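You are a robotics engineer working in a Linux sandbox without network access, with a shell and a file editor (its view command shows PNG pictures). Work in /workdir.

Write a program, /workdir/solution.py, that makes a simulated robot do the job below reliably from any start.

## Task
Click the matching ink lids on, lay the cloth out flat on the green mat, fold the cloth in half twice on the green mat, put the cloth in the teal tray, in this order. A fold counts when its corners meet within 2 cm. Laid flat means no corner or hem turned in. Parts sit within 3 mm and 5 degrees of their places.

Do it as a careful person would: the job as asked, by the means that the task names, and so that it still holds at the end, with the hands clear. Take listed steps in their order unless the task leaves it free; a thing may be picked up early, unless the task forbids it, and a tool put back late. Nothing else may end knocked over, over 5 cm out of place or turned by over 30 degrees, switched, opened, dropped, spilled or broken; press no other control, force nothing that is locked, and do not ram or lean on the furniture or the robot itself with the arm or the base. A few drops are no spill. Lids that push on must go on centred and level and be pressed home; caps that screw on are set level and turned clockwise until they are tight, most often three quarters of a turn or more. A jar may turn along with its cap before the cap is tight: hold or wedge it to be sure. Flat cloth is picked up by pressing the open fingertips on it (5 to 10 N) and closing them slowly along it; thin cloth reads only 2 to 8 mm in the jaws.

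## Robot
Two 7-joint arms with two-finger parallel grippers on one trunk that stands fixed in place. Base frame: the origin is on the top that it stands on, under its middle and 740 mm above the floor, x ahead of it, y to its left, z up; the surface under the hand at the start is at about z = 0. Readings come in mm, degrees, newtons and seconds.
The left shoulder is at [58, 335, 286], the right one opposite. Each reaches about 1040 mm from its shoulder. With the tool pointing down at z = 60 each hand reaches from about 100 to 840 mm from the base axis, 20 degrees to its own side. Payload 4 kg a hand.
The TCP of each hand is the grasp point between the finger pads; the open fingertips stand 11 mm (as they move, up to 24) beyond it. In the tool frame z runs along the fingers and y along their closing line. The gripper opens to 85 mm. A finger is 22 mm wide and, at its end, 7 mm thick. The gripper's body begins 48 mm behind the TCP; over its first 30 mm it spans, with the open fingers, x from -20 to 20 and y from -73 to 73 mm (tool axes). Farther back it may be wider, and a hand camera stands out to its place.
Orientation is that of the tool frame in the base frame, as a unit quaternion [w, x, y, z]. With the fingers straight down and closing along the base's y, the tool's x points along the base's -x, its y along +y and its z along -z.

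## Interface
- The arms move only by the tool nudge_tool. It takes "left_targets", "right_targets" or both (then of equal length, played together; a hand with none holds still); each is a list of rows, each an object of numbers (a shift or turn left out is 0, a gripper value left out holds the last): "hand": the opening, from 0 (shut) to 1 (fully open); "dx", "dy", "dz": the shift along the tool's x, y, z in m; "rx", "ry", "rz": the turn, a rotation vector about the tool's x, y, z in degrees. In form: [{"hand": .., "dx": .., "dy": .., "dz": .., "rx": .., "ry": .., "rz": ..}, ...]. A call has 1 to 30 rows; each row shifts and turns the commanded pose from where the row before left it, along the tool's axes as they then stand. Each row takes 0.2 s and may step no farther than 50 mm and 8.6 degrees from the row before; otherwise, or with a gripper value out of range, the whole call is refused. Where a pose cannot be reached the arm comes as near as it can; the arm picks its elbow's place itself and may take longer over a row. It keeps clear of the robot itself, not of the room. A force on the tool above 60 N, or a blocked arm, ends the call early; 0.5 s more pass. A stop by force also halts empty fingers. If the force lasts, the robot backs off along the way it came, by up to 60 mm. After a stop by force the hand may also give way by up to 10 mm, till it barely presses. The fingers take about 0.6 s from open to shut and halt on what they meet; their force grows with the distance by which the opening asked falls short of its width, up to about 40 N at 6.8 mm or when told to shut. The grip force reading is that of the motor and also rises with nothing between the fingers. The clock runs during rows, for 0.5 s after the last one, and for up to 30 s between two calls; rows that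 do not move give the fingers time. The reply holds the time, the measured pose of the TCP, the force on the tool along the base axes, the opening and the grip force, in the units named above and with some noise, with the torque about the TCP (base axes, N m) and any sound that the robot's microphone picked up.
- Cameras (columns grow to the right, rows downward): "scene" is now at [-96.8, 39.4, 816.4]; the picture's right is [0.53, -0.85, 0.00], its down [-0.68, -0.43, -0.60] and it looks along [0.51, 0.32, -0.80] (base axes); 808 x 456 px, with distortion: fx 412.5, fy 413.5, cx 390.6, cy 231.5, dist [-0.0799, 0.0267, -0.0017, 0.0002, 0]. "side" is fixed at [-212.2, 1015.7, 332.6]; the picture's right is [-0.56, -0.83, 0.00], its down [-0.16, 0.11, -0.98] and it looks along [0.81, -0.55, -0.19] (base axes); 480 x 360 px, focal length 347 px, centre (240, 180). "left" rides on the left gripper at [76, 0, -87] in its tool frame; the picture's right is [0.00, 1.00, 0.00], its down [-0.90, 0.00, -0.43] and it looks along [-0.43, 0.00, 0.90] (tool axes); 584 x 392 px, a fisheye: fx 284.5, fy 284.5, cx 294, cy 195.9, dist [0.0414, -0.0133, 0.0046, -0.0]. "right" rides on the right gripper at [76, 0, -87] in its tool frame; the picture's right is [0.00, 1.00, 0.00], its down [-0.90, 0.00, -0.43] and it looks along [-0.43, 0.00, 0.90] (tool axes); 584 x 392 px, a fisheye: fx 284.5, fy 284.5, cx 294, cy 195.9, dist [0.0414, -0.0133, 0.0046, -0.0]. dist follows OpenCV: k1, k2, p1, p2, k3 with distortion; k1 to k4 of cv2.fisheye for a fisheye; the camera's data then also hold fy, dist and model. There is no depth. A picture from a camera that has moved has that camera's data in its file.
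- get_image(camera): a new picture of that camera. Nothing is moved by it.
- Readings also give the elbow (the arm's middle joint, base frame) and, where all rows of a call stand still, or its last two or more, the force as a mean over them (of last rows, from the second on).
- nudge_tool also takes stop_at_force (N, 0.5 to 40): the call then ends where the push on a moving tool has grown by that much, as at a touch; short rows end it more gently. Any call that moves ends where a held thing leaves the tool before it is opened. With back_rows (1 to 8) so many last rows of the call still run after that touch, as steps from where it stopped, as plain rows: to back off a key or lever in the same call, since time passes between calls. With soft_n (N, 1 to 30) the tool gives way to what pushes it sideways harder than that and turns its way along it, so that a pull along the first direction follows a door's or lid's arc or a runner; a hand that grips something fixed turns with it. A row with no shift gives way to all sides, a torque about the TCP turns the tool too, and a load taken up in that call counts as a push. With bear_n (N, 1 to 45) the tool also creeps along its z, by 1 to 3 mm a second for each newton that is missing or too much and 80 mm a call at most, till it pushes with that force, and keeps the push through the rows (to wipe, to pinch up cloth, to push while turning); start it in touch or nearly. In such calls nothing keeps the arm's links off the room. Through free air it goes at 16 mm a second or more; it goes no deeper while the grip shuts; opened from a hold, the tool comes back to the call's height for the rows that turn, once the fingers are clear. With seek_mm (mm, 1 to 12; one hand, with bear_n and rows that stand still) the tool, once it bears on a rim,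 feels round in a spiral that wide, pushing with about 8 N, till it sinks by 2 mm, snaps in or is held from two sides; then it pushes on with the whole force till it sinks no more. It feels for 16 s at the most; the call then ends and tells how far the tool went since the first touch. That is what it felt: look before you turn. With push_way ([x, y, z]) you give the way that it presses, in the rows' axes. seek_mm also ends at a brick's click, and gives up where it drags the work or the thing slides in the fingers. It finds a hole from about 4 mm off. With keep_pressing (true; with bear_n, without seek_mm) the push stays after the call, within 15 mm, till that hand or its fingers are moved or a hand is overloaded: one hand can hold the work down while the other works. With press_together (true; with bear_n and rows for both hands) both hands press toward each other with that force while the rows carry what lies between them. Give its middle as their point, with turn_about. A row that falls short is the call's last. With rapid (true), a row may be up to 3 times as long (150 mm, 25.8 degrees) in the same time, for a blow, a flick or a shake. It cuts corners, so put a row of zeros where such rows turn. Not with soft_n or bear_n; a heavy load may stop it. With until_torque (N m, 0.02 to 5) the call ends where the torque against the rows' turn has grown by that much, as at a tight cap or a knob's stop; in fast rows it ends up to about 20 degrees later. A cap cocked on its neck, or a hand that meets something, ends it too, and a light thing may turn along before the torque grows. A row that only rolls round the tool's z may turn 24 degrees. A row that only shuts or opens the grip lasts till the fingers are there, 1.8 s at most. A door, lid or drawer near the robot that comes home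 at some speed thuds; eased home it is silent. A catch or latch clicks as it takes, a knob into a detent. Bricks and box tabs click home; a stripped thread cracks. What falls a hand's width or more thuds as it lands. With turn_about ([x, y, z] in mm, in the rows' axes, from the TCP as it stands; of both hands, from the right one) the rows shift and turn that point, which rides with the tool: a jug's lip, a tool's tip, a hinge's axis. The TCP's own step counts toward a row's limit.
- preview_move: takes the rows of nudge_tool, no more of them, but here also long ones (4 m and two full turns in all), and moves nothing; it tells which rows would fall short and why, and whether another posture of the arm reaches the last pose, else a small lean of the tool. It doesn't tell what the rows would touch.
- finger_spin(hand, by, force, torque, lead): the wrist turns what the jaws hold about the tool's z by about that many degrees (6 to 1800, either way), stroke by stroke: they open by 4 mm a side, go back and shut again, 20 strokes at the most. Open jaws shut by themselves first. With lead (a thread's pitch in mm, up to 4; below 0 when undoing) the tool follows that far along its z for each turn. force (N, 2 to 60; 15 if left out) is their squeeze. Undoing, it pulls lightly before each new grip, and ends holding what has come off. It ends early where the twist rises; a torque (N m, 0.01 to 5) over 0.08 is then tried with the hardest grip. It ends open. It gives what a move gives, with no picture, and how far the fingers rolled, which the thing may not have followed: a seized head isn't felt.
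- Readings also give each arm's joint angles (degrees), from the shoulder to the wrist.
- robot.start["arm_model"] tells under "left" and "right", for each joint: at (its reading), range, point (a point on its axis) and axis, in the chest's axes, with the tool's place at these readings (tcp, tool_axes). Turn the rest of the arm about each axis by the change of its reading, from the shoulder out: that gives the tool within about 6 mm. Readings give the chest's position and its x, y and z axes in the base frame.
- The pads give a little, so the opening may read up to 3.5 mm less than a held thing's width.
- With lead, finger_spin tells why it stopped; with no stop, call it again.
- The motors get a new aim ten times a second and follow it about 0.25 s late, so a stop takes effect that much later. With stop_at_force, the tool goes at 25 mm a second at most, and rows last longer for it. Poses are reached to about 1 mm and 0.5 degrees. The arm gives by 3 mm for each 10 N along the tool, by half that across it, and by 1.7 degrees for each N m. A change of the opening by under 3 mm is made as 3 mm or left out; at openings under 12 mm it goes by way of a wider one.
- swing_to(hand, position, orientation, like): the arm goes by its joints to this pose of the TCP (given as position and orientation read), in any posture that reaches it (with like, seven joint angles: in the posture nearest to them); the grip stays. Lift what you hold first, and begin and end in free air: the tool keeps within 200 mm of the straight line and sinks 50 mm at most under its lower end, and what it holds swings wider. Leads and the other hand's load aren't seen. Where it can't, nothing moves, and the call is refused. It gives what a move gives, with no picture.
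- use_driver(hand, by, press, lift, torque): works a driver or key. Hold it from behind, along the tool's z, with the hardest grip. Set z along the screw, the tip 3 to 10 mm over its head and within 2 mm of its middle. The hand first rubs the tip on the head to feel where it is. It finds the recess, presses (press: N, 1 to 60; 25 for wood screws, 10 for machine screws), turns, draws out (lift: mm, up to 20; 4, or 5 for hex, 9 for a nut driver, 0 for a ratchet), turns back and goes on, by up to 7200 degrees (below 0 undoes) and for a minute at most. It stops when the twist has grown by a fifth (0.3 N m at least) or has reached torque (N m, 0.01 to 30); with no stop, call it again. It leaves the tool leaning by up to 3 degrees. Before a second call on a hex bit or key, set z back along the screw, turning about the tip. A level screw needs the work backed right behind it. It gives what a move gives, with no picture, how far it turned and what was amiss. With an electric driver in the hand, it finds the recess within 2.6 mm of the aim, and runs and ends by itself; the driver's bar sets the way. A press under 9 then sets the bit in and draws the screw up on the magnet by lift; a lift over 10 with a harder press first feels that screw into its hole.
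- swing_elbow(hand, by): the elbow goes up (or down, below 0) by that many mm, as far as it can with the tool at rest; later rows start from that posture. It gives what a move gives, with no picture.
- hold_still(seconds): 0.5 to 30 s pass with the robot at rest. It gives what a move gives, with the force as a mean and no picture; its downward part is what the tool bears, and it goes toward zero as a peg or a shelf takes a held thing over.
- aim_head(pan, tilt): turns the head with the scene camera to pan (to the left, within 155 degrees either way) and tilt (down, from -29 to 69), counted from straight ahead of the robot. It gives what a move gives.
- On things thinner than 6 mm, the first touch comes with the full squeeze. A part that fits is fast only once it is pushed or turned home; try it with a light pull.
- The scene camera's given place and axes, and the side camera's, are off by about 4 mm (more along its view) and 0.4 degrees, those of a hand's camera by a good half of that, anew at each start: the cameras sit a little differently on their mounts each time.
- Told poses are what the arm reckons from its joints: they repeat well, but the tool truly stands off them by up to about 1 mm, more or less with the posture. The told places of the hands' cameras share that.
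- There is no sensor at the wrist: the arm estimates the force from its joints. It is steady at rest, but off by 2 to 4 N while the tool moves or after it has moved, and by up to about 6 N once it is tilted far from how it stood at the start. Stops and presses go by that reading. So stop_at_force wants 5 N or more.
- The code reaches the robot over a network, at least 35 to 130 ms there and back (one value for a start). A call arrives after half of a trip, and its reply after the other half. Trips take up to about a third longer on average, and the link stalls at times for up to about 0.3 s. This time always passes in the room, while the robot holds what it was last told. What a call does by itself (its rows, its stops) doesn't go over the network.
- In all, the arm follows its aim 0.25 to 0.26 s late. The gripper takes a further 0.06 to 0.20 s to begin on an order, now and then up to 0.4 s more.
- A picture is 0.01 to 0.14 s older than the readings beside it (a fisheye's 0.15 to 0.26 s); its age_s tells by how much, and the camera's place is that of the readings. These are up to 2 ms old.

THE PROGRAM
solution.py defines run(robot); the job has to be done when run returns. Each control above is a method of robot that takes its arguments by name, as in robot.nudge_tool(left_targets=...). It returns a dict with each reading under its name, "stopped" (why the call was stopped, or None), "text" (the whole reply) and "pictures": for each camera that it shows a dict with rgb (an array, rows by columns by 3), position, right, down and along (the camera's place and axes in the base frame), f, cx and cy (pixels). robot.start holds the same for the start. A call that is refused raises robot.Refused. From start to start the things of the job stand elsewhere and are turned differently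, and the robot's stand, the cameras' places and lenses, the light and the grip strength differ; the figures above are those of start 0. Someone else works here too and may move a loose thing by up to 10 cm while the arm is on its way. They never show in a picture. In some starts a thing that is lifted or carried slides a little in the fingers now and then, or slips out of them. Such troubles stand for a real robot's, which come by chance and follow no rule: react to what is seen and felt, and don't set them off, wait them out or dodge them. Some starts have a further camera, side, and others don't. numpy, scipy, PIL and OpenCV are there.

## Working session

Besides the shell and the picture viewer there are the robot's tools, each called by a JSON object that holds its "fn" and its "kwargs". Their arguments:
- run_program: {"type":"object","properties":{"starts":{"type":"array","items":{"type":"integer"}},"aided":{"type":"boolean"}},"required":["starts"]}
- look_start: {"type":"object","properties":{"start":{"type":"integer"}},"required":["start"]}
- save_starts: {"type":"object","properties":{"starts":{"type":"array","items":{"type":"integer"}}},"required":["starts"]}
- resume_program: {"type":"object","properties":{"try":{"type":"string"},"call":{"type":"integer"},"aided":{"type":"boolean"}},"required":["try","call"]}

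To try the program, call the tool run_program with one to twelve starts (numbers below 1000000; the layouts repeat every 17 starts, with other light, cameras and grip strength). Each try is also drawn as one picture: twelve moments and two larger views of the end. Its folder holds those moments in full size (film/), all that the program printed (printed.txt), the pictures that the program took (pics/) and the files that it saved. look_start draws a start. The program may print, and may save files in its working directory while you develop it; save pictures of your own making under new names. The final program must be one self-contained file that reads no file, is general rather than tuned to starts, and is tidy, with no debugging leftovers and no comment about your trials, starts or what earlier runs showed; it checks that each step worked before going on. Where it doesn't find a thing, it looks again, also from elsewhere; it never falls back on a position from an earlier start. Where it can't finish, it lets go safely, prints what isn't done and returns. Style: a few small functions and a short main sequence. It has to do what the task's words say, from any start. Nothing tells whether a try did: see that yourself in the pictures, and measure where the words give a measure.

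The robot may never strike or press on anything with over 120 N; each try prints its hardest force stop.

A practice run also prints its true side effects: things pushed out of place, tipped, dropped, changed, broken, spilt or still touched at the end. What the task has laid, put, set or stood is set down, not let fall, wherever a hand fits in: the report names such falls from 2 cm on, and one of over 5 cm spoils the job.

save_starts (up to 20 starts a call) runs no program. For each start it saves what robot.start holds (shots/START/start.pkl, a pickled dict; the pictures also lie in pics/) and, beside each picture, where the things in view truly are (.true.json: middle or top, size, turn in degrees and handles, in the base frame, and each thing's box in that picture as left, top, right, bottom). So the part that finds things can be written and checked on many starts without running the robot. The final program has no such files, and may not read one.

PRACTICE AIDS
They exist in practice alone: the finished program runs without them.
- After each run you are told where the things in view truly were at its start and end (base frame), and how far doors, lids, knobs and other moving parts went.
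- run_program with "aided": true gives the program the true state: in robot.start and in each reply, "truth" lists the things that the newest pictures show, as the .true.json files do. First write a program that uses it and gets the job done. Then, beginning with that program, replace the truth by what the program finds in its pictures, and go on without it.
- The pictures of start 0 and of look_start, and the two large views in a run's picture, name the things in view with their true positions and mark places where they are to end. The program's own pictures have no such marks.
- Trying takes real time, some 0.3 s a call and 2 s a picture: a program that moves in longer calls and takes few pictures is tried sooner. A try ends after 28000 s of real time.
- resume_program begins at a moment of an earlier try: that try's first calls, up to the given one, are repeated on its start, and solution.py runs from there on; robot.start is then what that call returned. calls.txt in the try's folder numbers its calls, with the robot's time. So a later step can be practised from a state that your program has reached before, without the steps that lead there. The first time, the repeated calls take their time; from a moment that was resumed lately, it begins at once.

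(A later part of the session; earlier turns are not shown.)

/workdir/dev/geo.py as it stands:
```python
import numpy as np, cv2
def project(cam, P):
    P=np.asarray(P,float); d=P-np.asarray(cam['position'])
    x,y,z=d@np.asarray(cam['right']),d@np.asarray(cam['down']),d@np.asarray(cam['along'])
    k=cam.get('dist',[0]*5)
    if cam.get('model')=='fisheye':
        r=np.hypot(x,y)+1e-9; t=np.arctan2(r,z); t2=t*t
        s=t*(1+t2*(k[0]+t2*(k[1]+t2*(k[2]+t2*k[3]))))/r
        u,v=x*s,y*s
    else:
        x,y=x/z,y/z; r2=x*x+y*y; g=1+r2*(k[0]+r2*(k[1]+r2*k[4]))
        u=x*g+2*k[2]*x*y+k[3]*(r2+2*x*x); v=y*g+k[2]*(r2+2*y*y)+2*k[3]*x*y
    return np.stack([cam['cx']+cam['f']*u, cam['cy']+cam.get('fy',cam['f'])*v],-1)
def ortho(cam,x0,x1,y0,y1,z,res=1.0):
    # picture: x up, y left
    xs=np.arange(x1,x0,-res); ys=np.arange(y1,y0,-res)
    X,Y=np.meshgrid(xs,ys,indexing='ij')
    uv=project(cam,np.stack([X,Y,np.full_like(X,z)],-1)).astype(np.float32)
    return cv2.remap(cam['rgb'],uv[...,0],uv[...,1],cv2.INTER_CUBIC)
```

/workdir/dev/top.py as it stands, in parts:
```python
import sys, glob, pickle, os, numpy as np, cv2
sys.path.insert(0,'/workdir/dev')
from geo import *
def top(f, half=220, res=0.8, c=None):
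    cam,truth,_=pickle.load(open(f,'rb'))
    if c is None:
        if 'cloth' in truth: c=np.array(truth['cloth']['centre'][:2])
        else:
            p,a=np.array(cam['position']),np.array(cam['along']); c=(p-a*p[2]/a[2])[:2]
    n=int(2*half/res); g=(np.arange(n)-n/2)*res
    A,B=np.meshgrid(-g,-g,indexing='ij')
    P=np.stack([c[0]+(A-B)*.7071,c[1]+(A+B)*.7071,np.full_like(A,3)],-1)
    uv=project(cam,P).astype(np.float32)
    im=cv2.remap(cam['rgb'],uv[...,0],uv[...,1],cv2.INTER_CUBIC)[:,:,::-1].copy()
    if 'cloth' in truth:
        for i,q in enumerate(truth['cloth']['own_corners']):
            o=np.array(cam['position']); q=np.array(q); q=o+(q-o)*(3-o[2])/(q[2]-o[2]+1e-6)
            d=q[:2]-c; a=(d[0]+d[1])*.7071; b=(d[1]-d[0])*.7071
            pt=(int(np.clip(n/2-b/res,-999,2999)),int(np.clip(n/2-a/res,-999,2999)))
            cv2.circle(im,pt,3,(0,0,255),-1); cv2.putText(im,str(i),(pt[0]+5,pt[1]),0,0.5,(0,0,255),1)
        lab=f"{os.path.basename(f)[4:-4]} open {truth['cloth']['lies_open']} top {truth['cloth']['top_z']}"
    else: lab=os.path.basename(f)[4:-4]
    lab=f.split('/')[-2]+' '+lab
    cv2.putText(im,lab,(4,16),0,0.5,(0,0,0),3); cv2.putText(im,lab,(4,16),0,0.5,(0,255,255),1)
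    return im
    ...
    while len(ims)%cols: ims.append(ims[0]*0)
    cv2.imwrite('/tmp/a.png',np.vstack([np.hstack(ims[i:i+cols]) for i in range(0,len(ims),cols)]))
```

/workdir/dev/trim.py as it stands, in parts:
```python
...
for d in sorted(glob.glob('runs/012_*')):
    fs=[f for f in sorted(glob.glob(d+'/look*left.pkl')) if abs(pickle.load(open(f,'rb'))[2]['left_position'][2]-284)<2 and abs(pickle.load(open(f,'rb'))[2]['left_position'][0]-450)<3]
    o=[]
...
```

{"fn": "run_program", "kwargs": {"starts": [0,1,2,4,5,6,8,9,10,11,14,16], "aided": true}}

```text
start 0: the program ran to its end; ended at 140 s after 46 calls; force stops 0; side effects: none; picture: runs/036_start0/film.png
truly, at the start (base frame, mm): ink pad block middle [408.0, 327.0, 13.0], turned -143.0 degrees; red ink pad lid middle [235.0, 298.0, 8.0], turned -52.0 degrees; green ink pad lid middle [386.0, 438.0, 8.0], turned -139.0 degrees; blue ink pad lid middle [290.0, 369.0, 8.0], turned 104.0 degrees; cloth middle [532.0, 186.0, 18.0], its own corners [[568.0, 146.0, 3.0], [477.0, 78.0, 9.0], [415.0, 255.0, 1.0], [614.0, 254.0, 40.0]], 28% lying open; green mat top [677.0, 500.0, 2.0], turned -135.0 degrees; cloth tray top [847.0, 781.0, 4.0], turned -138.0 degrees
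truly, at the end (base frame, mm): ink pad block middle [408.0, 327.0, 13.0], turned -143.0 degrees; red ink pad lid middle [235.0, 298.0, 8.0], turned -52.0 degrees; green ink pad lid middle [386.0, 438.0, 8.0], turned -139.0 degrees; blue ink pad lid middle [290.0, 369.0, 8.0], turned 104.0 degrees; cloth middle [690.0, 491.0, 5.0], its own corners [[691.0, 691.0, 3.0], [496.0, 510.0, 9.0], [677.0, 343.0, 16.0], [838.0, 512.0, 5.0]], 84% lying open; green mat top [677.0, 500.0, 2.0], turned -135.0 degrees; cloth tray top [847.0, 781.0, 4.0], turned -138.0 degrees

start 1: the program ran to its end; ended at 118 s after 41 calls; force stops 0; side effects: none; picture: runs/036_start1/film.png
truly, at the start (base frame, mm): ink pad block middle [363.0, 317.0, 13.0], turned 52.0 degrees; red ink pad lid middle [507.0, 352.0, 8.0], turned 130.0 degrees; green ink pad lid middle [449.0, 441.0, 9.0], turned -60.0 degrees; blue ink pad lid middle [233.0, 311.0, 8.0], turned -33.0 degrees; cloth middle [550.0, 144.0, 18.0], its own corners [[617.0, 91.0, 1.0], [548.0, 20.0, 1.0], [426.0, 128.0, 15.0], [573.0, 268.0, 2.0]], 36% lying open; green mat top [677.0, 500.0, 2.0], turned -135.0 degrees; cloth tray top [901.0, 737.0, 4.0], turned -135.0 degrees
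truly, at the end (base frame, mm): ink pad block middle [363.0, 317.0, 13.0], turned 52.0 degrees; red ink pad lid middle [507.0, 352.0, 8.0], turned 130.0 degrees; green ink pad lid middle [449.0, 441.0, 9.0], turned -60.0 degrees; blue ink pad lid middle [233.0, 311.0, 8.0], turned -33.0 degrees; cloth middle [699.0, 450.0, 12.0], its own corners [[614.0, 521.0, 32.0], [681.0, 342.0, 3.0], [839.0, 480.0, 26.0], [668.0, 588.0, 7.0]], 49% lying open; green mat top [677.0, 500.0, 2.0], turned -135.0 degrees; cloth tray top [901.0, 737.0, 4.0], turned -135.0 degrees

start 2: the program ran to its end; ended at 12 s after 10 calls; force stops 0; side effects: none; picture: runs/036_start2/film.png
truly, at the start (base frame, mm): ink pad block middle [448.0, 412.0, 14.0], turned -151.0 degrees; red ink pad lid middle [294.0, 367.0, 8.0], turned -138.0 degrees; green ink pad lid middle [371.0, 479.0, 8.0], turned 5.0 degrees; blue ink pad lid middle [190.0, 344.0, 8.0], turned -15.0 degrees; cloth middle [503.0, 239.0, 19.0], its own corners [[552.0, 176.0, 1.0], [464.0, 150.0, 3.0], [380.0, 269.0, 22.0], [561.0, 263.0, 3.0]], 23% lying open; green mat top [641.0, 535.0, 2.0], turned -135.0 degrees; cloth tray top [830.0, 792.0, 4.0], turned -133.0 degrees
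truly, at the end (base frame, mm): ink pad block middle [448.0, 412.0, 14.0], turned -151.0 degrees; red ink pad lid middle [294.0, 367.0, 8.0], turned -138.0 degrees; green ink pad lid middle [371.0, 479.0, 8.0], turned 5.0 degrees; blue ink pad lid middle [190.0, 344.0, 8.0], turned -15.0 degrees; cloth middle [503.0, 239.0, 19.0], its own corners [[552.0, 176.0, 1.0], [464.0, 150.0, 3.0], [380.0, 269.0, 22.0], [561.0, 263.0, 3.0]], 23% lying open; green mat top [641.0, 535.0, 2.0], turned -135.0 degrees; cloth tray top [830.0, 792.0, 4.0], turned -133.0 degrees

start 4: the program ran to its end; ended at 124 s after 46 calls; force stops 0; side effects: none; picture: runs/036_start4/film.png
truly, at the start (base frame, mm): ink pad block middle [404.0, 295.0, 13.0], turned -137.0 degrees; red ink pad lid middle [287.0, 338.0, 8.0], turned 115.0 degrees; green ink pad lid middle [426.0, 419.0, 8.0], turned -146.0 degrees; blue ink pad lid middle [328.0, 399.0, 8.0], turned 117.0 degrees; cloth middle [553.0, 163.0, 17.0], its own corners [[583.0, 116.0, 3.0], [492.0, 55.0, 20.0], [439.0, 244.0, 17.0], [622.0, 190.0, 38.0]], 26% lying open; green mat top [677.0, 500.0, 2.0], turned -135.0 degrees; cloth tray top [878.0, 755.0, 4.0], turned -138.0 degrees
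truly, at the end (base frame, mm): ink pad block middle [424.0, 317.0, 13.0], turned -138.0 degrees; red ink pad lid middle [287.0, 338.0, 8.0], turned 115.0 degrees; green ink pad lid middle [426.0, 419.0, 8.0], turned -146.0 degrees; blue ink pad lid middle [328.0, 399.0, 8.0], turned 117.0 degrees; cloth middle [805.0, 422.0, 15.0], its own corners [[757.0, 442.0, 13.0], [717.0, 307.0, 25.0], [894.0, 486.0, 29.0], [937.0, 524.0, 1.0]], 29% lying open; green mat top [677.0, 500.0, 2.0], turned -135.0 degrees; cloth tray top [878.0, 755.0, 4.0], turned -138.0 degrees

start 5: the program ran to its end; ended at 70 s after 38 calls; force stops 0; side effects: none; picture: runs/036_start5/film.png
truly, at the start (base frame, mm): ink pad block middle [419.0, 309.0, 13.0], turned -136.0 degrees; red ink pad lid middle [306.0, 335.0, 8.0], turned 18.0 degrees; green ink pad lid middle [405.0, 440.0, 8.0], turned -148.0 degrees; blue ink pad lid middle [335.0, 404.0, 8.0], turned 142.0 degrees; cloth middle [570.0, 156.0, 17.0], its own corners [[628.0, 110.0, 1.0], [542.0, 54.0, 1.0], [456.0, 177.0, 9.0], [624.0, 246.0, 3.0]], 33% lying open; green mat top [677.0, 500.0, 2.0], turned -135.0 degrees; cloth tray top [885.0, 737.0, 4.0], turned -135.0 degrees
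truly, at the end (base frame, mm): ink pad block middle [419.0, 309.0, 13.0], turned -136.0 degrees; red ink pad lid middle [306.0, 335.0, 8.0], turned 18.0 degrees; green ink pad lid middle [405.0, 440.0, 8.0], turned -148.0 degrees; blue ink pad lid middle [335.0, 404.0, 8.0], turned 142.0 degrees; cloth middle [728.0, 450.0, 8.0], its own corners [[673.0, 543.0, 3.0], [720.0, 326.0, 3.0], [836.0, 489.0, 5.0], [732.0, 624.0, 3.0]], 53% lying open; green mat top [677.0, 500.0, 2.0], turned -135.0 degrees; cloth tray top [885.0, 737.0, 4.0], turned -135.0 degrees; letter u block middle [318.0, 28.0, -233.0], turned -133.0 degrees; teal tray middle [885.0, 737.0, 13.0], turned -135.0 degrees

start 6: the program ran to its end; ended at 142 s after 45 calls; force stops 0; side effects: none; picture: runs/036_start6/film.png
truly, at the start (base frame, mm): ink pad block middle [422.0, 308.0, 13.0], turned -132.0 degrees; red ink pad lid middle [294.0, 296.0, 8.0], turned -1.0 degrees; green ink pad lid middle [398.0, 469.0, 8.0], turned -170.0 degrees; blue ink pad lid middle [345.0, 378.0, 8.0], turned -127.0 degrees; cloth middle [510.0, 174.0, 19.0], its own corners [[578.0, 130.0, 1.0], [493.0, 73.0, 1.0], [384.0, 180.0, 1.0], [574.0, 274.0, 2.0]], 32% lying open; green mat top [677.0, 500.0, 2.0], turned -135.0 degrees; cloth tray top [897.0, 734.0, 4.0], turned -132.0 degrees
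truly, at the end (base frame, mm): ink pad block middle [422.0, 308.0, 13.0], turned -132.0 degrees; red ink pad lid middle [294.0, 296.0, 8.0], turned -1.0 degrees; green ink pad lid middle [398.0, 469.0, 8.0], turned -170.0 degrees; blue ink pad lid middle [345.0, 378.0, 8.0], turned -127.0 degrees; cloth middle [740.0, 430.0, 9.0], its own corners [[763.0, 522.0, 23.0], [703.0, 342.0, 21.0], [662.0, 473.0, 4.0], [783.0, 595.0, 4.0]], 41% lying open; green mat top [677.0, 500.0, 2.0], turned -135.0 degrees; cloth tray top [897.0, 734.0, 4.0], turned -132.0 degrees

start 8: the program ran to its end; ended at 166 s after 53 calls; force stops 0; side effects: none; picture: runs/036_start8/film.png
truly, at the start (base frame, mm): ink pad block middle [417.0, 302.0, 13.0], turned -133.0 degrees; red ink pad lid middle [298.0, 323.0, 8.0], turned 101.0 degrees; green ink pad lid middle [417.0, 412.0, 8.0], turned 107.0 degrees; blue ink pad lid middle [339.0, 392.0, 8.0], turned -154.0 degrees; cloth middle [592.0, 162.0, 18.0], its own corners [[632.0, 98.0, 1.0], [537.0, 74.0, 1.0], [471.0, 209.0, 1.0], [685.0, 295.0, 20.0]], 32% lying open; green mat top [677.0, 500.0, 2.0], turned -135.0 degrees; cloth tray top [893.0, 745.0, 4.0], turned -135.0 degrees
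truly, at the end (base frame, mm): ink pad block middle [417.0, 302.0, 13.0], turned -133.0 degrees; red ink pad lid middle [298.0, 323.0, 8.0], turned 101.0 degrees; green ink pad lid middle [417.0, 412.0, 8.0], turned 107.0 degrees; blue ink pad lid middle [339.0, 392.0, 8.0], turned -154.0 degrees; cloth middle [766.0, 582.0, 12.0], its own corners [[852.0, 592.0, 20.0], [634.0, 602.0, 3.0], [637.0, 672.0, 3.0], [761.0, 574.0, 3.0]], 37% lying open; green mat top [677.0, 500.0, 2.0], turned -135.0 degrees; cloth tray top [893.0, 745.0, 4.0], turned -135.0 degrees

start 9: the program ran to its end; ended at 12 s after 10 calls; force stops 0; side effects: none; picture: runs/036_start9/film.png
truly, at the start (base frame, mm): ink pad block middle [502.0, 384.0, 14.0], turned -114.0 degrees; red ink pad lid middle [327.0, 316.0, 8.0], turned -136.0 degrees; green ink pad lid middle [408.0, 451.0, 8.0], turned 137.0 degrees; blue ink pad lid middle [285.0, 251.0, 8.0], turned -65.0 degrees; cloth middle [538.0, 204.0, 19.0], its own corners [[587.0, 141.0, 1.0], [499.0, 115.0, 3.0], [416.0, 234.0, 22.0], [596.0, 227.0, 3.0]], 23% lying open; green mat top [677.0, 500.0, 2.0], turned -135.0 degrees; cloth tray top [885.0, 737.0, 4.0], turned -135.0 degrees
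truly, at the end (base frame, mm): ink pad block middle [502.0, 384.0, 14.0], turned -114.0 degrees; red ink pad lid middle [327.0, 316.0, 8.0], turned -136.0 degrees; green ink pad lid middle [408.0, 451.0, 8.0], turned 137.0 degrees; blue ink pad lid middle [285.0, 251.0, 8.0], turned -65.0 degrees; cloth middle [538.0, 204.0, 19.0], its own corners [[587.0, 141.0, 1.0], [499.0, 115.0, 3.0], [416.0, 234.0, 22.0], [596.0, 227.0, 3.0]], 23% lying open; green mat top [677.0, 500.0, 2.0], turned -135.0 degrees; cloth tray top [885.0, 737.0, 4.0], turned -135.0 degrees

start 10: the program ran to its end; ended at 14 s after 10 calls; force stops 0; side effects: none; picture: runs/036_start10/film.png
truly, at the start (base frame, mm): ink pad block middle [513.0, 379.0, 14.0], turned -152.0 degrees; red ink pad lid middle [368.0, 305.0, 8.0], turned -86.0 degrees; green ink pad lid middle [391.0, 399.0, 8.0], turned -25.0 degrees; blue ink pad lid middle [271.0, 349.0, 8.0], turned 145.0 degrees; cloth middle [538.0, 204.0, 19.0], its own corners [[587.0, 141.0, 1.0], [499.0, 115.0, 3.0], [416.0, 234.0, 22.0], [596.0, 227.0, 3.0]], 23% lying open; green mat top [677.0, 500.0, 2.0], turned -135.0 degrees; cloth tray top [885.0, 737.0, 4.0], turned -135.0 degrees
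truly, at the end (base frame, mm): ink pad block middle [513.0, 379.0, 14.0], turned -152.0 degrees; red ink pad lid middle [368.0, 305.0, 8.0], turned -86.0 degrees; green ink pad lid middle [391.0, 399.0, 8.0], turned -25.0 degrees; blue ink pad lid middle [271.0, 349.0, 8.0], turned 145.0 degrees; cloth middle [538.0, 204.0, 19.0], its own corners [[587.0, 141.0, 1.0], [499.0, 115.0, 3.0], [416.0, 234.0, 22.0], [596.0, 227.0, 3.0]], 23% lying open; green mat top [677.0, 500.0, 2.0], turned -135.0 degrees; cloth tray top [885.0, 737.0, 4.0], turned -135.0 degrees

start 11: the program ran to its end; ended at 113 s after 61 calls; force stops 0; side effects: none; picture: runs/036_start11/film.png
truly, at the start (base frame, mm): ink pad block middle [373.0, 261.0, 13.0], turned -135.0 degrees; red ink pad lid middle [254.0, 317.0, 8.0], turned 170.0 degrees; green ink pad lid middle [352.0, 401.0, 8.0], turned -54.0 degrees; blue ink pad lid middle [328.0, 337.0, 8.0], turned -130.0 degrees; cloth middle [542.0, 132.0, 21.0], its own corners [[608.0, 92.0, 3.0], [525.0, 32.0, 1.0], [418.0, 123.0, 15.0], [590.0, 238.0, 2.0]], 28% lying open; green mat top [641.0, 464.0, 2.0], turned -135.0 degrees; cloth tray top [840.0, 727.0, 4.0], turned -136.0 degrees
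truly, at the end (base frame, mm): ink pad block middle [373.0, 261.0, 13.0], turned -135.0 degrees; red ink pad lid middle [254.0, 317.0, 8.0], turned 170.0 degrees; green ink pad lid middle [352.0, 401.0, 8.0], turned -54.0 degrees; blue ink pad lid middle [328.0, 337.0, 8.0], turned -130.0 degrees; cloth middle [705.0, 396.0, 10.0], its own corners [[553.0, 349.0, 3.0], [646.0, 286.0, 3.0], [752.0, 504.0, 6.0], [699.0, 548.0, 3.0]], 49% lying open; green mat top [641.0, 464.0, 2.0], turned -135.0 degrees; cloth tray top [840.0, 727.0, 4.0], turned -136.0 degrees; letter u block middle [283.0, -7.0, -233.0], turned -133.0 degrees

start 14: the program ran to its end; ended at 164 s after 56 calls; force stops 0; side effects: none; picture: runs/036_start14/film.png
truly, at the start (base frame, mm): ink pad block middle [311.0, 273.0, 13.0], turned 50.0 degrees; red ink pad lid middle [243.0, 337.0, 8.0], turned -35.0 degrees; green ink pad lid middle [328.0, 430.0, 8.0], turned -135.0 degrees; blue ink pad lid middle [281.0, 387.0, 8.0], turned -133.0 degrees; cloth middle [468.0, 204.0, 19.0], its own corners [[517.0, 141.0, 1.0], [428.0, 115.0, 3.0], [345.0, 234.0, 22.0], [525.0, 227.0, 3.0]], 23% lying open; green mat top [606.0, 500.0, 2.0], turned -135.0 degrees; cloth tray top [783.0, 780.0, 4.0], turned -137.0 degrees
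truly, at the end (base frame, mm): ink pad block middle [311.0, 273.0, 13.0], turned 50.0 degrees; red ink pad lid middle [243.0, 337.0, 8.0], turned -35.0 degrees; green ink pad lid middle [328.0, 430.0, 8.0], turned -135.0 degrees; blue ink pad lid middle [281.0, 387.0, 8.0], turned -133.0 degrees; cloth middle [679.0, 443.0, 11.0], its own corners [[674.0, 525.0, 16.0], [569.0, 303.0, 29.0], [554.0, 506.0, 14.0], [716.0, 527.0, 5.0]], 43% lying open; green mat top [606.0, 500.0, 2.0], turned -135.0 degrees; cloth tray top [783.0, 780.0, 4.0], turned -137.0 degrees

start 16: the program ran to its end; ended at 95 s after 51 calls; force stops 0; side effects: none; picture: runs/036_start16/film.png
truly, at the start (base frame, mm): ink pad block middle [407.0, 379.0, 14.0], turned -131.0 degrees; red ink pad lid middle [226.0, 326.0, 8.0], turned 40.0 degrees; green ink pad lid middle [372.0, 494.0, 8.0], turned -165.0 degrees; blue ink pad lid middle [287.0, 415.0, 8.0], turned 7.0 degrees; cloth middle [503.0, 239.0, 19.0], its own corners [[552.0, 176.0, 1.0], [464.0, 150.0, 3.0], [380.0, 269.0, 22.0], [561.0, 263.0, 3.0]], 23% lying open; green mat top [641.0, 535.0, 2.0], turned -135.0 degrees; cloth tray top [850.0, 772.0, 4.0], turned -135.0 degrees
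truly, at the end (base frame, mm): ink pad block middle [342.0, 396.0, 13.0], turned -132.0 degrees; red ink pad lid middle [226.0, 326.0, 8.0], turned 40.0 degrees; green ink pad lid middle [361.0, 500.0, 8.0], turned -169.0 degrees; blue ink pad lid middle [275.0, 419.0, 8.0], turned 14.0 degrees; cloth middle [670.0, 450.0, 12.0], its own corners [[636.0, 481.0, 3.0], [655.0, 334.0, 3.0], [789.0, 520.0, 26.0], [612.0, 618.0, 3.0]], 48% lying open; green mat top [641.0, 535.0, 2.0], turned -135.0 degrees; cloth tray top [850.0, 772.0, 4.0], turned -135.0 degrees; teal tray middle [850.0, 772.0, 13.0], turned -135.0 degrees
```

```bash
cd /workdir; for s in 0 1 4 5 6 8 11 14 16; do echo "== $s"; grep -E "PARAM|GRIP|SPAN|FAIL|FLAWS|FLAT" runs/036_start$s/log.txt | cut -c1-140; done; cat runs/036_start5/log.txt | cut -c1-420; cat runs/036_start2/log.txt | cut -c1-250
```

```text
== 0
PARAM {'relax': 10, 'passes': 3, 'b0': 175, 'path': [(150, 260), (-50, 50), (-130, 10)]}
GRIP [2.2, 3.0]
SPAN 222.4
FLAWS [-31.2, -18.3] -4.1 [312.0, 275.0] [(87, [-1.0, 1.0]), (70, [-1.0, 0.0]), (45, [-1.0, -1.0]), (25, [1.0, 1.0]), (23, [0.0, 1.0]), (7, 
GRIP [5.5, 6.3]
SPAN 221.7
FLAWS [4.1, -126.6] 1.7 [275.0, 312.0] [(132, [0.0, -1.0]), (96, [-1.0, -1.0]), (95, [1.0, -1.0]), (15, [-1.0, 1.0]), (3, [1.0, -0.0]), (0, 
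GRIP [2.2, 5.9]
SPAN 218.7
FLAWS [-16.1, -1.9] -1.3 [312.0, 275.0] [(37, [-1.0, 0.0]), (35, [-1.0, -1.0]), (34, [-1.0, 1.0]), (4, [1.0, 1.0]), (3, [1.0, -1.0]), (1, [0
FAILED the cloth does not lie flat
== 1
PARAM {'relax': 10, 'passes': 3, 'b0': 175, 'path': [(150, 260), (-50, 50), (-130, 10)]}
GRIP [3.9, 7.6]
SPAN 177.5
FLAWS [81.5, -101.2] -20.9 [312.0, 275.0] [(122, [1.0, -1.0]), (105, [1.0, 0.0]), (103, [1.0, 1.0]), (59, [-0.0, -1.0]), (13, [-1.0, -1.0]),
GRIP [4.4, 7.1]
SPAN 180.1
FLAWS [-40.1, -8.9] 0.6 [312.0, 275.0] [(142, [-1.0, 1.0]), (95, [-1.0, 0.0]), (79, [1.0, 1.0]), (50, [-1.0, -1.0]), (48, [-0.0, 1.0]), (33,
GRIP [2.8, 0.0]
FLAWS [-50.2, -14.3] -1.4 [312.0, 275.0] [(146, [-1.0, 1.0]), (100, [-1.0, 0.0]), (62, [-1.0, -1.0]), (58, [1.0, 1.0]), (43, [-0.0, 1.0]), (
FAILED the cloth does not lie flat
== 4
PARAM {'relax': 4, 'passes': 3, 'b0': 175, 'path': [(150, 260), (-50, 50), (-130, 10)]}
GRIP [1.9, 7.9]
SPAN 212.1
FLAWS [-10.8, -71.5] 20.1 [312.0, 275.0] [(74, [-1.0, -1.0]), (55, [1.0, -1.0]), (52, [0.0, -1.0]), (25, [-1.0, 1.0]), (18, [1.0, -0.0]), (7
GRIP [5.5, 8.4]
SPAN 188.3
FLAWS [-41.8, -58.0] 13.0 [275.0, 312.0] [(137, [-1.0, 1.0]), (91, [-1.0, -1.0]), (73, [-1.0, 0.0]), (57, [0.0, -1.0]), (27, [-0.0, 1.0]), (
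GRIP [6.0, 8.4]
SPAN 269.1
FLAWS [35.1, -50.5] 1.9 [312.0, 275.0] [(178, [-1.0, 1.0]), (164, [1.0, 1.0]), (161, [-0.0, 1.0]), (53, [1.0, -0.0]), (19, [-1.0, 0.0]), (18
FAILED the cloth does not lie flat
== 5
PARAM {'relax': 4, 'passes': 3, 'b0': 240, 'path': [(240, 200), (100, 110), (-50, 40), (-130, 10)]}
GRIP [2.3, 2.6]
SPAN 185.8
FAILED the cloth cannot be found
== 6
PARAM {'relax': 10, 'passes': 3, 'b0': 240, 'path': [(240, 200), (100, 110), (-50, 40), (-130, 10)]}
GRIP [4.8, 3.3]
SPAN 169.8
FLAWS [-38.8, -49.9] -1.8 [312.0, 275.0] [(121, [-1.0, 1.0]), (84, [-1.0, 0.0]), (80, [-1.0, -1.0]), (39, [-0.0, -1.0]), (37, [1.0, -1.0]), 
GRIP [6.3, 6.7]
SPAN 180.0
FLAWS [11.6, -89.7] -16.1 [275.0, 312.0] [(112, [1.0, -1.0]), (79, [0.0, -1.0]), (55, [-1.0, -1.0]), (44, [1.0, 1.0]), (41, [-1.0, 1.0]), (3
GRIP [5.9, 6.3]
SPAN 229.3
FLAWS [-1.6, -148.4] -4.0 [275.0, 312.0] [(144, [-0.0, -1.0]), (143, [1.0, -1.0]), (112, [-1.0, -1.0]), (42, [-1.0, 1.0]), (9, [1.0, -0.0]),
FAILED the cloth does not lie flat
== 8
PARAM {'relax': 10, 'passes': 3, 'b0': 240, 'path': [(240, 200), (100, 110), (-50, 40), (-130, 10)]}
GRIP [2.0, 6.2]
SPAN 208.6
FLAWS [-28.3, -91.0] 18.8 [275.0, 312.0] [(97, [-1.0, -1.0]), (96, [0.0, -1.0]), (70, [-1.0, 1.0]), (59, [1.0, -1.0]), (14, [-1.0, -0.0]), (
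GRIP [5.1, 5.5]
SPAN 272.1
FLAWS [192.5, 19.8] 22.6 [275.0, 312.0] [(170, [1.0, -1.0]), (143, [1.0, 1.0]), (114, [1.0, -0.0]), (68, [-0.0, -1.0]), (36, [-1.0, 1.0]), (
GRIP [2.7, 0.0]
FLAWS [189.1, 19.6] 24.0 [275.0, 312.0] [(173, [1.0, -1.0]), (143, [1.0, 1.0]), (111, [1.0, 0.0]), (55, [0.0, -1.0]), (37, [-1.0, 1.0]), (29
FAILED the cloth does not lie flat
== 11
PARAM {'relax': 4, 'passes': 3, 'b0': 175, 'path': [(150, 260), (-50, 50), (-130, 10)]}
GRIP [3.2, 3.6]
SPAN 154.1
FLAWS [-3.2, -16.4] -0.7 [275.0, 312.0] [(181, [-1.0, 1.0]), (137, [0.0, 1.0]), (126, [1.0, 1.0]), (39, [-1.0, -0.0]), (32, [-1.0, -1.0]), (
GRIP [4.0, 4.0]
SPAN 187.8
FAILED the cloth cannot be found
== 14
PARAM {'relax': 10, 'passes': 3, 'b0': 175, 'path': [(150, 260), (-50, 50), (-130, 10)]}
GRIP [4.0, 6.4]
SPAN 238.1
FLAWS [-3.6, -129.4] 28.0 [275.0, 312.0] [(137, [-1.0, -1.0]), (105, [0.0, -1.0]), (91, [1.0, -1.0]), (70, [-1.0, 1.0]), (17, [1.0, -0.0]), 
GRIP [4.0, 4.8]
SPAN 271.0
FLAWS [32.0, -162.0] 1.9 [275.0, 312.0] [(122, [-0.0, -1.0]), (116, [1.0, -1.0]), (98, [-1.0, -1.0]), (88, [-1.0, 1.0]), (30, [1.0, 1.0]), (
GRIP [4.0, 2.8]
SPAN 256.5
FLAWS [-14.1, -20.8] -5.3 [312.0, 275.0] [(146, [-1.0, 1.0]), (113, [1.0, 1.0]), (75, [-0.0, 1.0]), (38, [-1.0, 0.0]), (25, [1.0, -0.0]), (2
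FAILED the cloth does not lie flat
== 16
PARAM {'relax': 10, 'passes': 3, 'b0': 240, 'path': [(240, 200), (100, 110), (-50, 40), (-130, 10)]}
GRIP [8.7, 7.6]
SPAN 210.6
FAILED the cloth cannot be found
PARAM {'relax': 4, 'passes': 3, 'b0': 240, 'path': [(240, 200), (100, 110), (-50, 40), (-130, 10)]}
[1] t=4.8 l n=21 p=[556.2, 556.2, 351.4, 45.1, 10.1, 0.3] F=[0.5, 1.8, -1.2] w=85.1 gf=0.1 r n=21 p=[329.9, -200.4, 244.4, 19.7, -0.1, 0.1] F=[-0.2, 0.1, 0.2] w=85.1 gf=0.1 
[2] picture left [[628.0, 110.0, 1.0], [542.0, 54.0, 1.0], [456.0, 177.0, 9.0], [624.0, 246.0, 3.0]] 0.3 59.0
   green [677.2, 503.5] 45.3 [376.6, 358.3]
[3] t=6.2 l n=3 p=[632.6, 458.6, 371.7, 45.3, 10.1, 0.3] F=[0.5, 3.4, -1.2] w=85.1 gf=0.0 r n=3 p=[329.9, -199.9, 244.6, 19.9, -0.1, 0.0] F=[-0.1, 0.3, 0.3] w=85.1 gf=0.0 
[4] picture left [[628.0, 110.0, 1.0], [542.0, 54.0, 1.0], [456.0, 177.0, 9.0], [624.0, 246.0, 3.0]] 0.3 59.0
   green [677.2, 502.5] 45.0 [374.8, 355.0]
[5] t=8.6 l n=8 p=[363.8, 289.2, 231.1, 45.2, 10.3, 0.2] F=[0.5, 3.6, -0.4] w=85.1 gf=0.0 r n=8 p=[329.8, -199.9, 244.6, 19.9, -0.2, 0.0] F=[-0.3, 0.3, 0.3] w=85.1 gf=0.1 
[6] picture left [[628.0, 110.0, 1.0], [542.0, 54.0, 1.0], [456.0, 177.0, 9.0], [624.0, 246.0, 3.0]] 0.3 59.0
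[7] t=10.6 l n=5 p=[512.7, 154.1, 301.0, 45.2, 10.0, 0.4] F=[1.0, 3.7, -1.0] w=85.1 gf=0.1 r n=5 p=[329.7, -199.6, 244.4, 20.0, -0.1, 0.0] F=[-0.3, -0.1, 0.4] w=85.1 gf=0.1 
[8] picture left [[628.0, 110.0, 1.0], [542.0, 54.0, 1.0], [456.0, 177.0, 9.0], [624.0, 246.0, 3.0]] 0.3 59.0
   cloth [-315.5, -152.5] 0.3 True [[-419.9, -243.5], [-242.7, -210.6], [-242.7, -64.2], [-380.6, -70.6]]
[9] t=14.0 l n=13 p=[476.2, 195.2, 70.3, 91.6, 0.1, 0.1] F=[-0.4, 2.6, 0.0] w=50.5 gf=0.1 r n=13 p=[553.9, 53.9, 70.9, -61.4, -0.2, 0.1] F=[-0.9, 0.4, -1.0] w=50.5 gf=0.1 
[10] t=15.2 l n=3 p=[476.9, 195.7, 22.3, 91.5, -0.0, -0.2] F=[-0.1, 1.4, 5.7] w=50.5 gf=0.6 r n=3 p=[554.3, 54.3, 23.5, -61.4, -0.2, 0.4] F=[-0.4, -2.7, 4.0] w=50.5 gf=1.1 
[11] t=19.5 l n=9 p=[477.2, 195.5, 25.8, 91.8, -0.2, -0.3] F=[2.1, 2.2, 4.3] w=2.3 gf=43.8 r n=9 p=[554.1, 54.8, 27.0, -61.5, -0.3, -0.0] F=[-1.0, -1.0, 5.2] w=2.6 gf=43.8 
GRIP [2.3, 2.6]
[12] t=21.3 l n=19 p=[510.7, 245.3, 161.1, 85.5, 2.8, 0.1] F=[0.5, 0.9, -1.3] w=2.3 gf=43.8 r n=19 p=[558.7, 96.8, 156.9, -48.9, 6.6, -0.3] F=[0.1, -0.2, -0.3] w=2.3 gf=43.5 ['right hand out of reach, approached as far as the arm can: row 6 (row 6: the arm would meet the other arm; short by 6.0 mm and 2.0 degrees)']
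   resync left [-224.1, -314.8, -200.2, 40.5, -18.2, 0.1]
   resync right [-33.9, -321.1, -200.9, -93.9, -48.4, -0.3]
[13] t=36.6 l n=30 p=[559.7, 309.6, 198.6, 78.2, 7.7, 0.1] F=[1.2, 0.6, -0.9] w=2.3 gf=43.8 r n=30 p=[556.9, 149.1, 194.5, -31.5, 14.0, 0.1] F=[0.4, -0.1, -2.5] w=2.3 gf=44.0 
[14] t=43.2 l n=30 p=[608.5, 375.2, 235.6, 70.6, 12.6, -0.1] F=[-0.9, -2.0, -1.4] w=2.3 gf=43.6 r n=30 p=[555.0, 201.7, 232.4, -14.1, 21.2, 0.3] F=[2.1, 0.9, -1.6] w=2.3 gf=43.3 
[15] t=46.6 l n=30 p=[626.4, 397.2, 250.5, 66.7, 14.6, -0.1] F=[-2.6, -2.5, -1.7] w=2.3 gf=43.8 r n=30 p=[555.0, 224.9, 247.0, -7.2, 24.3, 1.1] F=[2.0, 4.1, 2.0] w=2.3 gf=43.9 ["stopped in row 14 (left hand): the force on the tool changed by as much as was asked; the commanded pose now lies on the row's line, as far along as the tool got"]
   resync left [-148.4, -202.9, -110.8, 21.7, -15.4, -0.1]
   resync right [2.9, -152.5, -112.7, -52.2, -20.7, 1.1]
SPAN 185.8
[16] t=50.8 l n=17 p=[561.9, 733.1, 357.9, 45.5, 7.1, 0.4] F=[-4.1, -2.0, 1.3] w=2.3 gf=43.4 r n=17 p=[423.2, 578.5, 341.8, 47.6, 78.5, -2.6] F=[6.6, 3.5, -4.4] w=2.0 gf=43.9 
   resync left [-5.7, 0.8, 2.7, 0.5, 0.1, 0.4]
[17] picture side [[535.0, 666.0, 170.0], [449.0, 579.0, 340.0], [552.0, 723.0, 330.0], [589.0, 728.0, 119.0]] 0.1 368.0
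[18] t=55.5 l n=20 p=[827.4, 465.7, 35.8, 44.4, 14.6, 0.2] F=[-11.4, -4.1, 4.5] w=2.3 gf=43.5 r n=20 p=[690.2, 328.8, 39.9, 45.7, 40.5, -0.4] F=[8.4, 9.9, 0.4] w=2.0 gf=43.6 
[19] t=56.8 l n=1 p=[831.4, 471.0, 36.6, 44.9, 15.5, -0.2] F=[-0.9, 3.5, 1.1] w=44.9 gf=0.0 r n=1 p=[686.2, 325.8, 34.9, 45.5, 38.9, -0.5] F=[1.1, -0.7, -2.6] w=45.5 gf=0.2 
   resync right [-2.8, -4.7, -1.6, 0.5, -1.1, -0.5]
[20] t=58.7 l n=3 p=[829.6, 470.4, 109.2, 45.0, 15.5, -0.2] F=[0.2, 2.0, 0.0] w=44.9 gf=0.1 r n=3 p=[686.5, 325.7, 110.1, 45.5, 39.3, -0.6] F=[-0.6, -0.1, -1.3] w=45.5 gf=0.0 
[21] t=60.8 l n=15 p=[759.4, 467.1, 207.8, 45.0, 14.2, -0.2] F=[0.0, 2.3, -0.2] w=85.1 gf=0.3 r n=15 p=[557.7, 136.2, 156.2, 36.5, 26.1, -0.3] F=[0.3, -1.0, -3.1] w=85.1 gf=0.1 ['the right upper arm leant on something, up to 35 N', 'stops so far: 1', 'stopped in row 7 (right hand): the arm was blocked (upper arm on something outside); the commanded pose is now the measured one']
   resync left [127.3, 9.7, -163.3, 0.0, 4.2, -0.2]
   resync right [227.7, 336.2, -87.8, 16.5, 26.1, -0.3]
[22] picture left [[673.0, 543.0, 3.0], [720.0, 326.0, 3.0], [836.0, 489.0, 5.0], [732.0, 624.0, 3.0]] 0.5 39.0
   cloth [19.2, -61.8] 0.5 False [[-106.1, -178.2], [122.0, -170.8], [128.3, 49.9], [-78.5, 12.7]]
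[23] t=61.9 l n=10 p=[756.5, 463.9, 213.5, 44.9, 14.2, -0.2] F=[0.9, 3.1, 0.1] w=85.1 gf=0.0 r n=10 p=[540.7, 133.5, 152.5, 36.6, 24.2, 0.4] F=[0.5, 0.1, -2.3] w=85.1 gf=0.1 ['the right upper arm leant on something, up to 57 N', 'hardest press of base, trunk or arm so far: 52 N', 'stops so far: 2', 'stopped in row 2 (right hand): the arm was blocked (upper arm on something outside); the commanded pose is now the meas
   resync left [77.2, 46.6, -185.6, -0.1, 2.2, -0.2]
   resync right [210.7, 333.5, -91.5, 16.6, 24.2, 0.4]
[24] picture left [[673.0, 543.0, 3.0], [720.0, 326.0, 3.0], [836.0, 489.0, 5.0], [732.0, 624.0, 3.0]] 0.5 39.0
   cloth [17.9, -60.4] 0.5 False [[-100.6, -179.5], [122.1, -166.8], [126.4, 49.6], [-81.5, 11.4]]
[25] t=63.0 l n=9 p=[750.7, 465.2, 218.1, 45.0, 14.0, 0.2] F=[0.3, 3.0, -0.6] w=84.8 gf=0.1 r n=9 p=[523.1, 127.1, 151.8, 36.7, 22.9, 0.4] F=[0.4, -0.8, -0.3] w=85.1 gf=0.1 ['the right upper arm leant on something, up to 47 N', 'hardest press of base, trunk or arm so far: 52 N', 'stops so far: 3', 'stopped in row 2 (right hand): the arm was blocked (upper arm on something outside); the commanded pose is now the measu
   resync left [118.8, 8.0, -183.0, -0.0, 4.0, 0.2]
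   resync right [193.1, 327.1, -92.2, 16.7, 22.9, 0.4]
[26] picture left [[673.0, 543.0, 3.0], [720.0, 326.0, 3.0], [836.0, 489.0, 5.0], [732.0, 624.0, 3.0]] 0.5 39.0
   cloth [21.7, -60.8] 0.6 False [[-111.4, -179.3], [127.3, -178.2], [134.7, 54.1], [-81.7, 18.0]]
[27] t=64.2 l n=9 p=[748.8, 461.8, 225.8, 44.9, 14.1, -0.1] F=[1.0, 3.1, 1.4] w=85.1 gf=0.3 r n=9 p=[505.5, 125.5, 149.4, 37.2, 21.4, 1.1] F=[0.4, -1.0, -1.2] w=85.1 gf=0.1 ['the right upper arm leant on something, up to 53 N', 'hardest press of base, trunk or arm so far: 52 N', 'stops so far: 4', 'stopped in row 2 (right hand): the arm was blocked (upper arm on something outside); the commanded pose is now the measu
   resync left [68.5, 42.1, -173.3, -0.1, 2.1, -0.1]
   resync right [175.5, 325.5, -94.6, 17.2, 21.4, 1.1]
[28] picture left [[673.0, 543.0, 3.0], [720.0, 326.0, 3.0], [836.0, 489.0, 5.0], [732.0, 624.0, 3.0]] 0.5 39.0
   cloth [19.2, -60.0] 0.6 False [[-111.9, -173.2], [122.5, -174.3], [131.0, 50.6], [-81.2, 18.8]]
[29] t=65.3 l n=10 p=[739.2, 447.8, 232.0, 44.8, 13.8, -0.1] F=[0.3, 1.4, -0.6] w=85.1 gf=0.0 r n=10 p=[489.8, 121.4, 149.1, 37.7, 20.4, 1.3] F=[1.2, -0.9, -0.9] w=85.1 gf=0.1 ['the right upper arm leant on something, up to 42 N', 'hardest press of base, trunk or arm so far: 52 N', 'stops so far: 5', 'stopped in row 2 (right hand): the arm was blocked (upper arm on something outside); the commanded pose is now the me
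   resync left [227.5, 294.6, -169.1, -0.2, 3.8, -0.1]
   resync right [159.8, 321.4, -94.9, 17.7, 20.4, 1.3]
[30] picture left [[673.0, 543.0, 3.0], [720.0, 326.0, 3.0], [836.0, 489.0, 5.0], [732.0, 624.0, 3.0]] 0.5 39.0
   cloth [-14.7, -89.6] 0.3 False [[-82.6, 17.4], [-102.7, -180.9], [122.1, -130.0], [-47.6, 39.7]]
[31] t=66.4 l n=9 p=[736.3, 448.2, 235.5, 45.0, 13.5, 0.1] F=[0.2, 3.5, 0.2] w=85.1 gf=0.1 r n=9 p=[471.1, 115.6, 145.3, 38.1, 18.7, 1.7] F=[0.5, -1.9, -1.1] w=85.1 gf=0.2 ['the right upper arm leant on something, up to 56 N', 'hardest press of base, trunk or arm so far: 52 N', 'stops so far: 6', 'stopped in row 2 (right hand): the arm was blocked (upper arm on something outside); the commanded pose is now the measur
   resync left [61.3, 74.7, -163.6, 0.0, 1.5, 0.1]
   resync right [141.1, 315.6, -98.7, 18.1, 18.7, 1.7]
[32] picture left [[673.0, 543.0, 3.0], [720.0, 326.0, 3.0], [836.0, 489.0, 5.0], [732.0, 624.0, 3.0]] 0.5 39.0
   cloth [17.3, -60.7] 0.6 False [[-110.2, -178.7], [123.2, -178.7], [130.6, 47.2], [-54.0, 62.0]]
[33] t=67.5 l n=8 p=[735.7, 434.9, 241.7, 44.7, 13.8, -0.1] F=[1.2, 0.1, 0.6] w=85.1 gf=0.1 r n=8 p=[456.2, 108.9, 145.6, 38.1, 17.4, 1.7] F=[0.4, 0.0, -0.8] w=85.1 gf=0.0 ['the right upper arm leant on something, up to 58 N', 'hardest press of base, trunk or arm so far: 52 N', 'stops so far: 7', 'stopped in row 2 (right hand): the arm was blocked (upper arm on something outside); the commanded pose is now the measur
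   resync left [21.9, 221.0, -146.8, -0.3, -12.2, -0.1]
   resync right [126.2, 308.9, -98.4, 18.1, 17.4, 1.7]
[34] picture left [[673.0, 543.0, 3.0], [720.0, 326.0, 3.0], [836.0, 489.0, 5.0], [732.0, 624.0, 3.0]] 0.5 39.0
   cloth [11.8, -64.2] 0.6 False [[-112.4, -183.3], [117.7, -182.3], [126.2, 42.6], [-61.5, 60.6]]
[35] t=68.7 l n=8 p=[732.8, 437.8, 249.7, 45.2, 14.1, -0.0] F=[0.9, 2.5, 1.2] w=85.1 gf=0.6 r n=8 p=[438.6, 104.1, 144.4, 38.9, 16.1, 2.0] F=[-0.5, -2.5, -2.1] w=85.1 gf=0.0 ['the right upper arm leant on something, up to 62 N', 'hardest press of base, trunk or arm so far: 57 N', 'stops so far: 8', 'stopped in row 2 (right hand): the arm was blocked; the commanded pose is now the measured one']
   resync left [57.1, 27.5, -149.4, 0.2, 2.1, -0.0]
   resync right [108.6, 304.1, -99.6, 18.9, 16.1, 2.0]
[36] picture left [[673.0, 543.0, 3.0], [720.0, 326.0, 3.0], [836.0, 489.0, 5.0], [732.0, 624.0, 3.0]] 0.5 39.0
   cloth [16.0, -56.2] 0.6 False [[-97.4, -181.9], [125.3, -167.1], [128.5, 50.4], [-66.7, 63.1]]
[37] t=69.9 l n=13 p=[708.2, 410.3, 257.8, 44.9, 13.8, 0.0] F=[1.5, 2.7, 0.2] w=85.1 gf=0.1 r n=13 p=[420.4, 93.9, 146.7, 39.1, 14.8, 2.1] F=[0.6, -1.4, 0.5] w=85.1 gf=0.1 ['the right upper arm leant on something, up to 48 N', 'hardest press of base, trunk or arm so far: 57 N', 'stops so far: 9', 'stopped in row 3 (right hand): the arm was blocked; the commanded pose is now the measured one']
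   resync left [359.1, 377.3, -143.3, -0.1, 3.8, 0.0]
   resync right [90.4, 293.9, -97.3, 19.1, 14.8, 2.1]
[38] picture left [[673.0, 543.0, 3.0], [720.0, 326.0, 3.0], [836.0, 489.0, 5.0], [732.0, 624.0, 3.0]] 0.5 39.0
FAILED the cloth cannot be found
PARAM {'relax': 4, 'passes': 3, 'b0': 240, 'path': [(240, 200), (100, 110), (-50, 40), (-130, 10)]}
[1] t=4.7 l n=20 p=[556.2, 555.5, 350.9, 44.7, 10.1, 0.2] F=[-2.2, -1.2, -1.3] w=85.3 gf=0.1 r n=20 p=[330.2, -200.2, 244.9, 19.9, 0.0, 0.2] F=[1.0, 1.2, 1.1] w=85.3 gf=0.0 
[2] picture left [[552.0, 176.0, 1.0], [464.0, 150.0, 3.0], [380.0, 269.0, 22.0], [561.0, 263.0, 3.0]] 0.2 52.0
   green [641.5, 534.5] 45.0 [376.2, 357.8]
[3] t=5.9 l n=2 p=[596.8, 489.3, 370.7, 45.0, 10.2, 0.3] F=[-2.2, -0.4, -1.7] w=85.3 gf=0.0 r n=2 p=[330.6, -200.0, 244.9, 20.1, -0.1, 0.1] F=[1.2, 1.7, 0.8] w=85.3 gf=0.1 
[4] picture left [[552.0, 176.0, 1.0], [464.0, 150.0, 3.0], [380.0, 269.0, 22.0], [561.0, 263.0, 3.0]] 0.2 52.0
   green [641.5, 532.5] 45.0 [376.2, 356.4]
[5] t=8.5 l n=8 p=[328.3, 318.9, 230.9, 44.9, 10.3, 0.1] F=[-0.6, -0.3, 0.4] w=85.3 gf=0.2 r n=8 p=[330.5, -199.9, 244.9, 20.1, -0.1, 0.1] F=[1.1, 1.8, 0.8] w=85.3 gf=0.1 
[6] picture left [[552.0, 176.0, 1.0], [464.0, 150.0, 3.0], [380.0, 269.0, 22.0], [561.0, 263.0, 3.0]] 0.2 52.0
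[7] t=9.9 l n=2 p=[285.3, 361.5, 231.0, 45.0, 10.1, -0.1] F=[-0.9, -2.0, -0.8] w=85.3 gf=0.0 r n=2 p=[330.5, -200.0, 244.8, 20.1, -0.1, 0.1] F=[1.2, 1.8, 0.7] w=85.3 gf=0.0 
[8] picture left [[552.0, 176.0, 1.0], [464.0, 150.0, 3.0], [380.0, 269.0, 22.0], [561.0, 263.0, 3.0]] 0.2 52.0
[9] t=11.7 l n=3 p=[370.7, 276.6, 230.4, 44.9, 10.2, 0.3] F=[-2.3, -0.4, -0.9] w=85.3 gf=0.1 r n=3 p=[330.7, -200.2, 244.8, 20.1, -0.1, 0.1] F=[1.2, 1.8, 0.7] w=85.3 gf=0.1 
[10] picture left [[552.0, 176.0, 1.0], [464.0, 150.0, 3.0], [380.0, 269.0, 22.0], [561.0, 263.0, 3.0]] 0.2 52.0
FAILED the block of ink pads cannot be found
```

```bash
cd /workdir; cat > dev/grid.py <<'E'
# one row per start: python3 dev/grid.py 036 [cams] [size] [starts] [skip]
import sys,glob,pickle,os,re,numpy as np,cv2
sys.path.insert(0,'/workdir/dev')
from geo import project
from top import top
run=sys.argv[1]; cams=sys.argv[2].split(','); S=int(sys.argv[3])
dirs=[f'runs/{run}_start{s}' for s in sys.argv[4].split(',')] if len(sys.argv)>4 and sys.argv[4]!='-' else sorted(glob.glob(f'runs/{run}_*'),key=lambda d:int(d.split('start')[1]))
sl=slice(*[int(x) if x else None for x in sys.argv[5].split(':')]) if len(sys.argv)>5 else slice(None)
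half=int(sys.argv[6]) if len(sys.argv)>6 else 220
def crop(f):
    cam,truth,_=pickle.load(open(f,'rb')); c=truth['cloth']
    if f.endswith('left.pkl'): return cv2.resize(top(f,half,2*half/S),(S,S))
    uv=project(cam,np.array(c['own_corners']+[c['centre']],float)); m=uv[-1]
    r=max(np.abs(uv-m).max()*1.25,60); s=S/(2*r)
    im=cv2.warpAffine(cam['rgb'][:,:,::-1],np.array([[s,0,S/2-s*m[0]],[0,s,S/2-s*m[1]]]),(S,S),flags=cv2.INTER_CUBIC)
    for i,q in enumerate(uv[:4]):
        pt=tuple(((q-m)*s+S/2).astype(int).tolist()); cv2.circle(im,pt,2,(0,0,255),-1); cv2.putText(im,str(i),(pt[0]+4,pt[1]),0,0.45,(0,0,255),1)
    lab=f.split('/')[-2][9:]+' '+os.path.basename(f)[4:-4]
    cv2.putText(im,lab,(4,14),0,0.45,(0,0,0),3); cv2.putText(im,lab,(4,14),0,0.45,(0,255,255),1); return im
rows=[[crop(f) for f in [f for f in sorted(glob.glob(d+'/look*')) if f[:-4].split('_')[-1] in cams][sl]] for d in dirs]
rows=[r for r in rows if r]; n=max(map(len,rows)); per=max(1,(1700//S)//n)
rows=[r+[r[0]*0]*(n-len(r)) for r in rows]
while len(rows)%per: rows.append([rows[0][0]*0]*n)
cv2.imwrite('/tmp/a.png',np.vstack([np.hstack(sum(rows[i:i+per],[])) for i in range(0,len(rows),per)]))
E
python3 - <<'E'
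s=open('/workdir/dev/top.py').read()
s=s.replace("""lab=f"{os.path.basename(f)[4:-4]} open {truth['cloth']['lies_open']} top {truth['cloth']['top_z']}\"""","""lab=f"{os.path.basename(f)[4:7]} o{truth['cloth']['lies_open']} t{truth['cloth']['top_z']:.0f}\"""").replace("lab=f.split('/')[-2]+' '+lab","lab=f.split('/')[-2][9:]+' '+lab")
open('/workdir/dev/top.py','w').write(s)
E
python3 dev/grid.py 036 left,side 240 0,1,4,5,6,8 3:11
```

```text
(no output)
```

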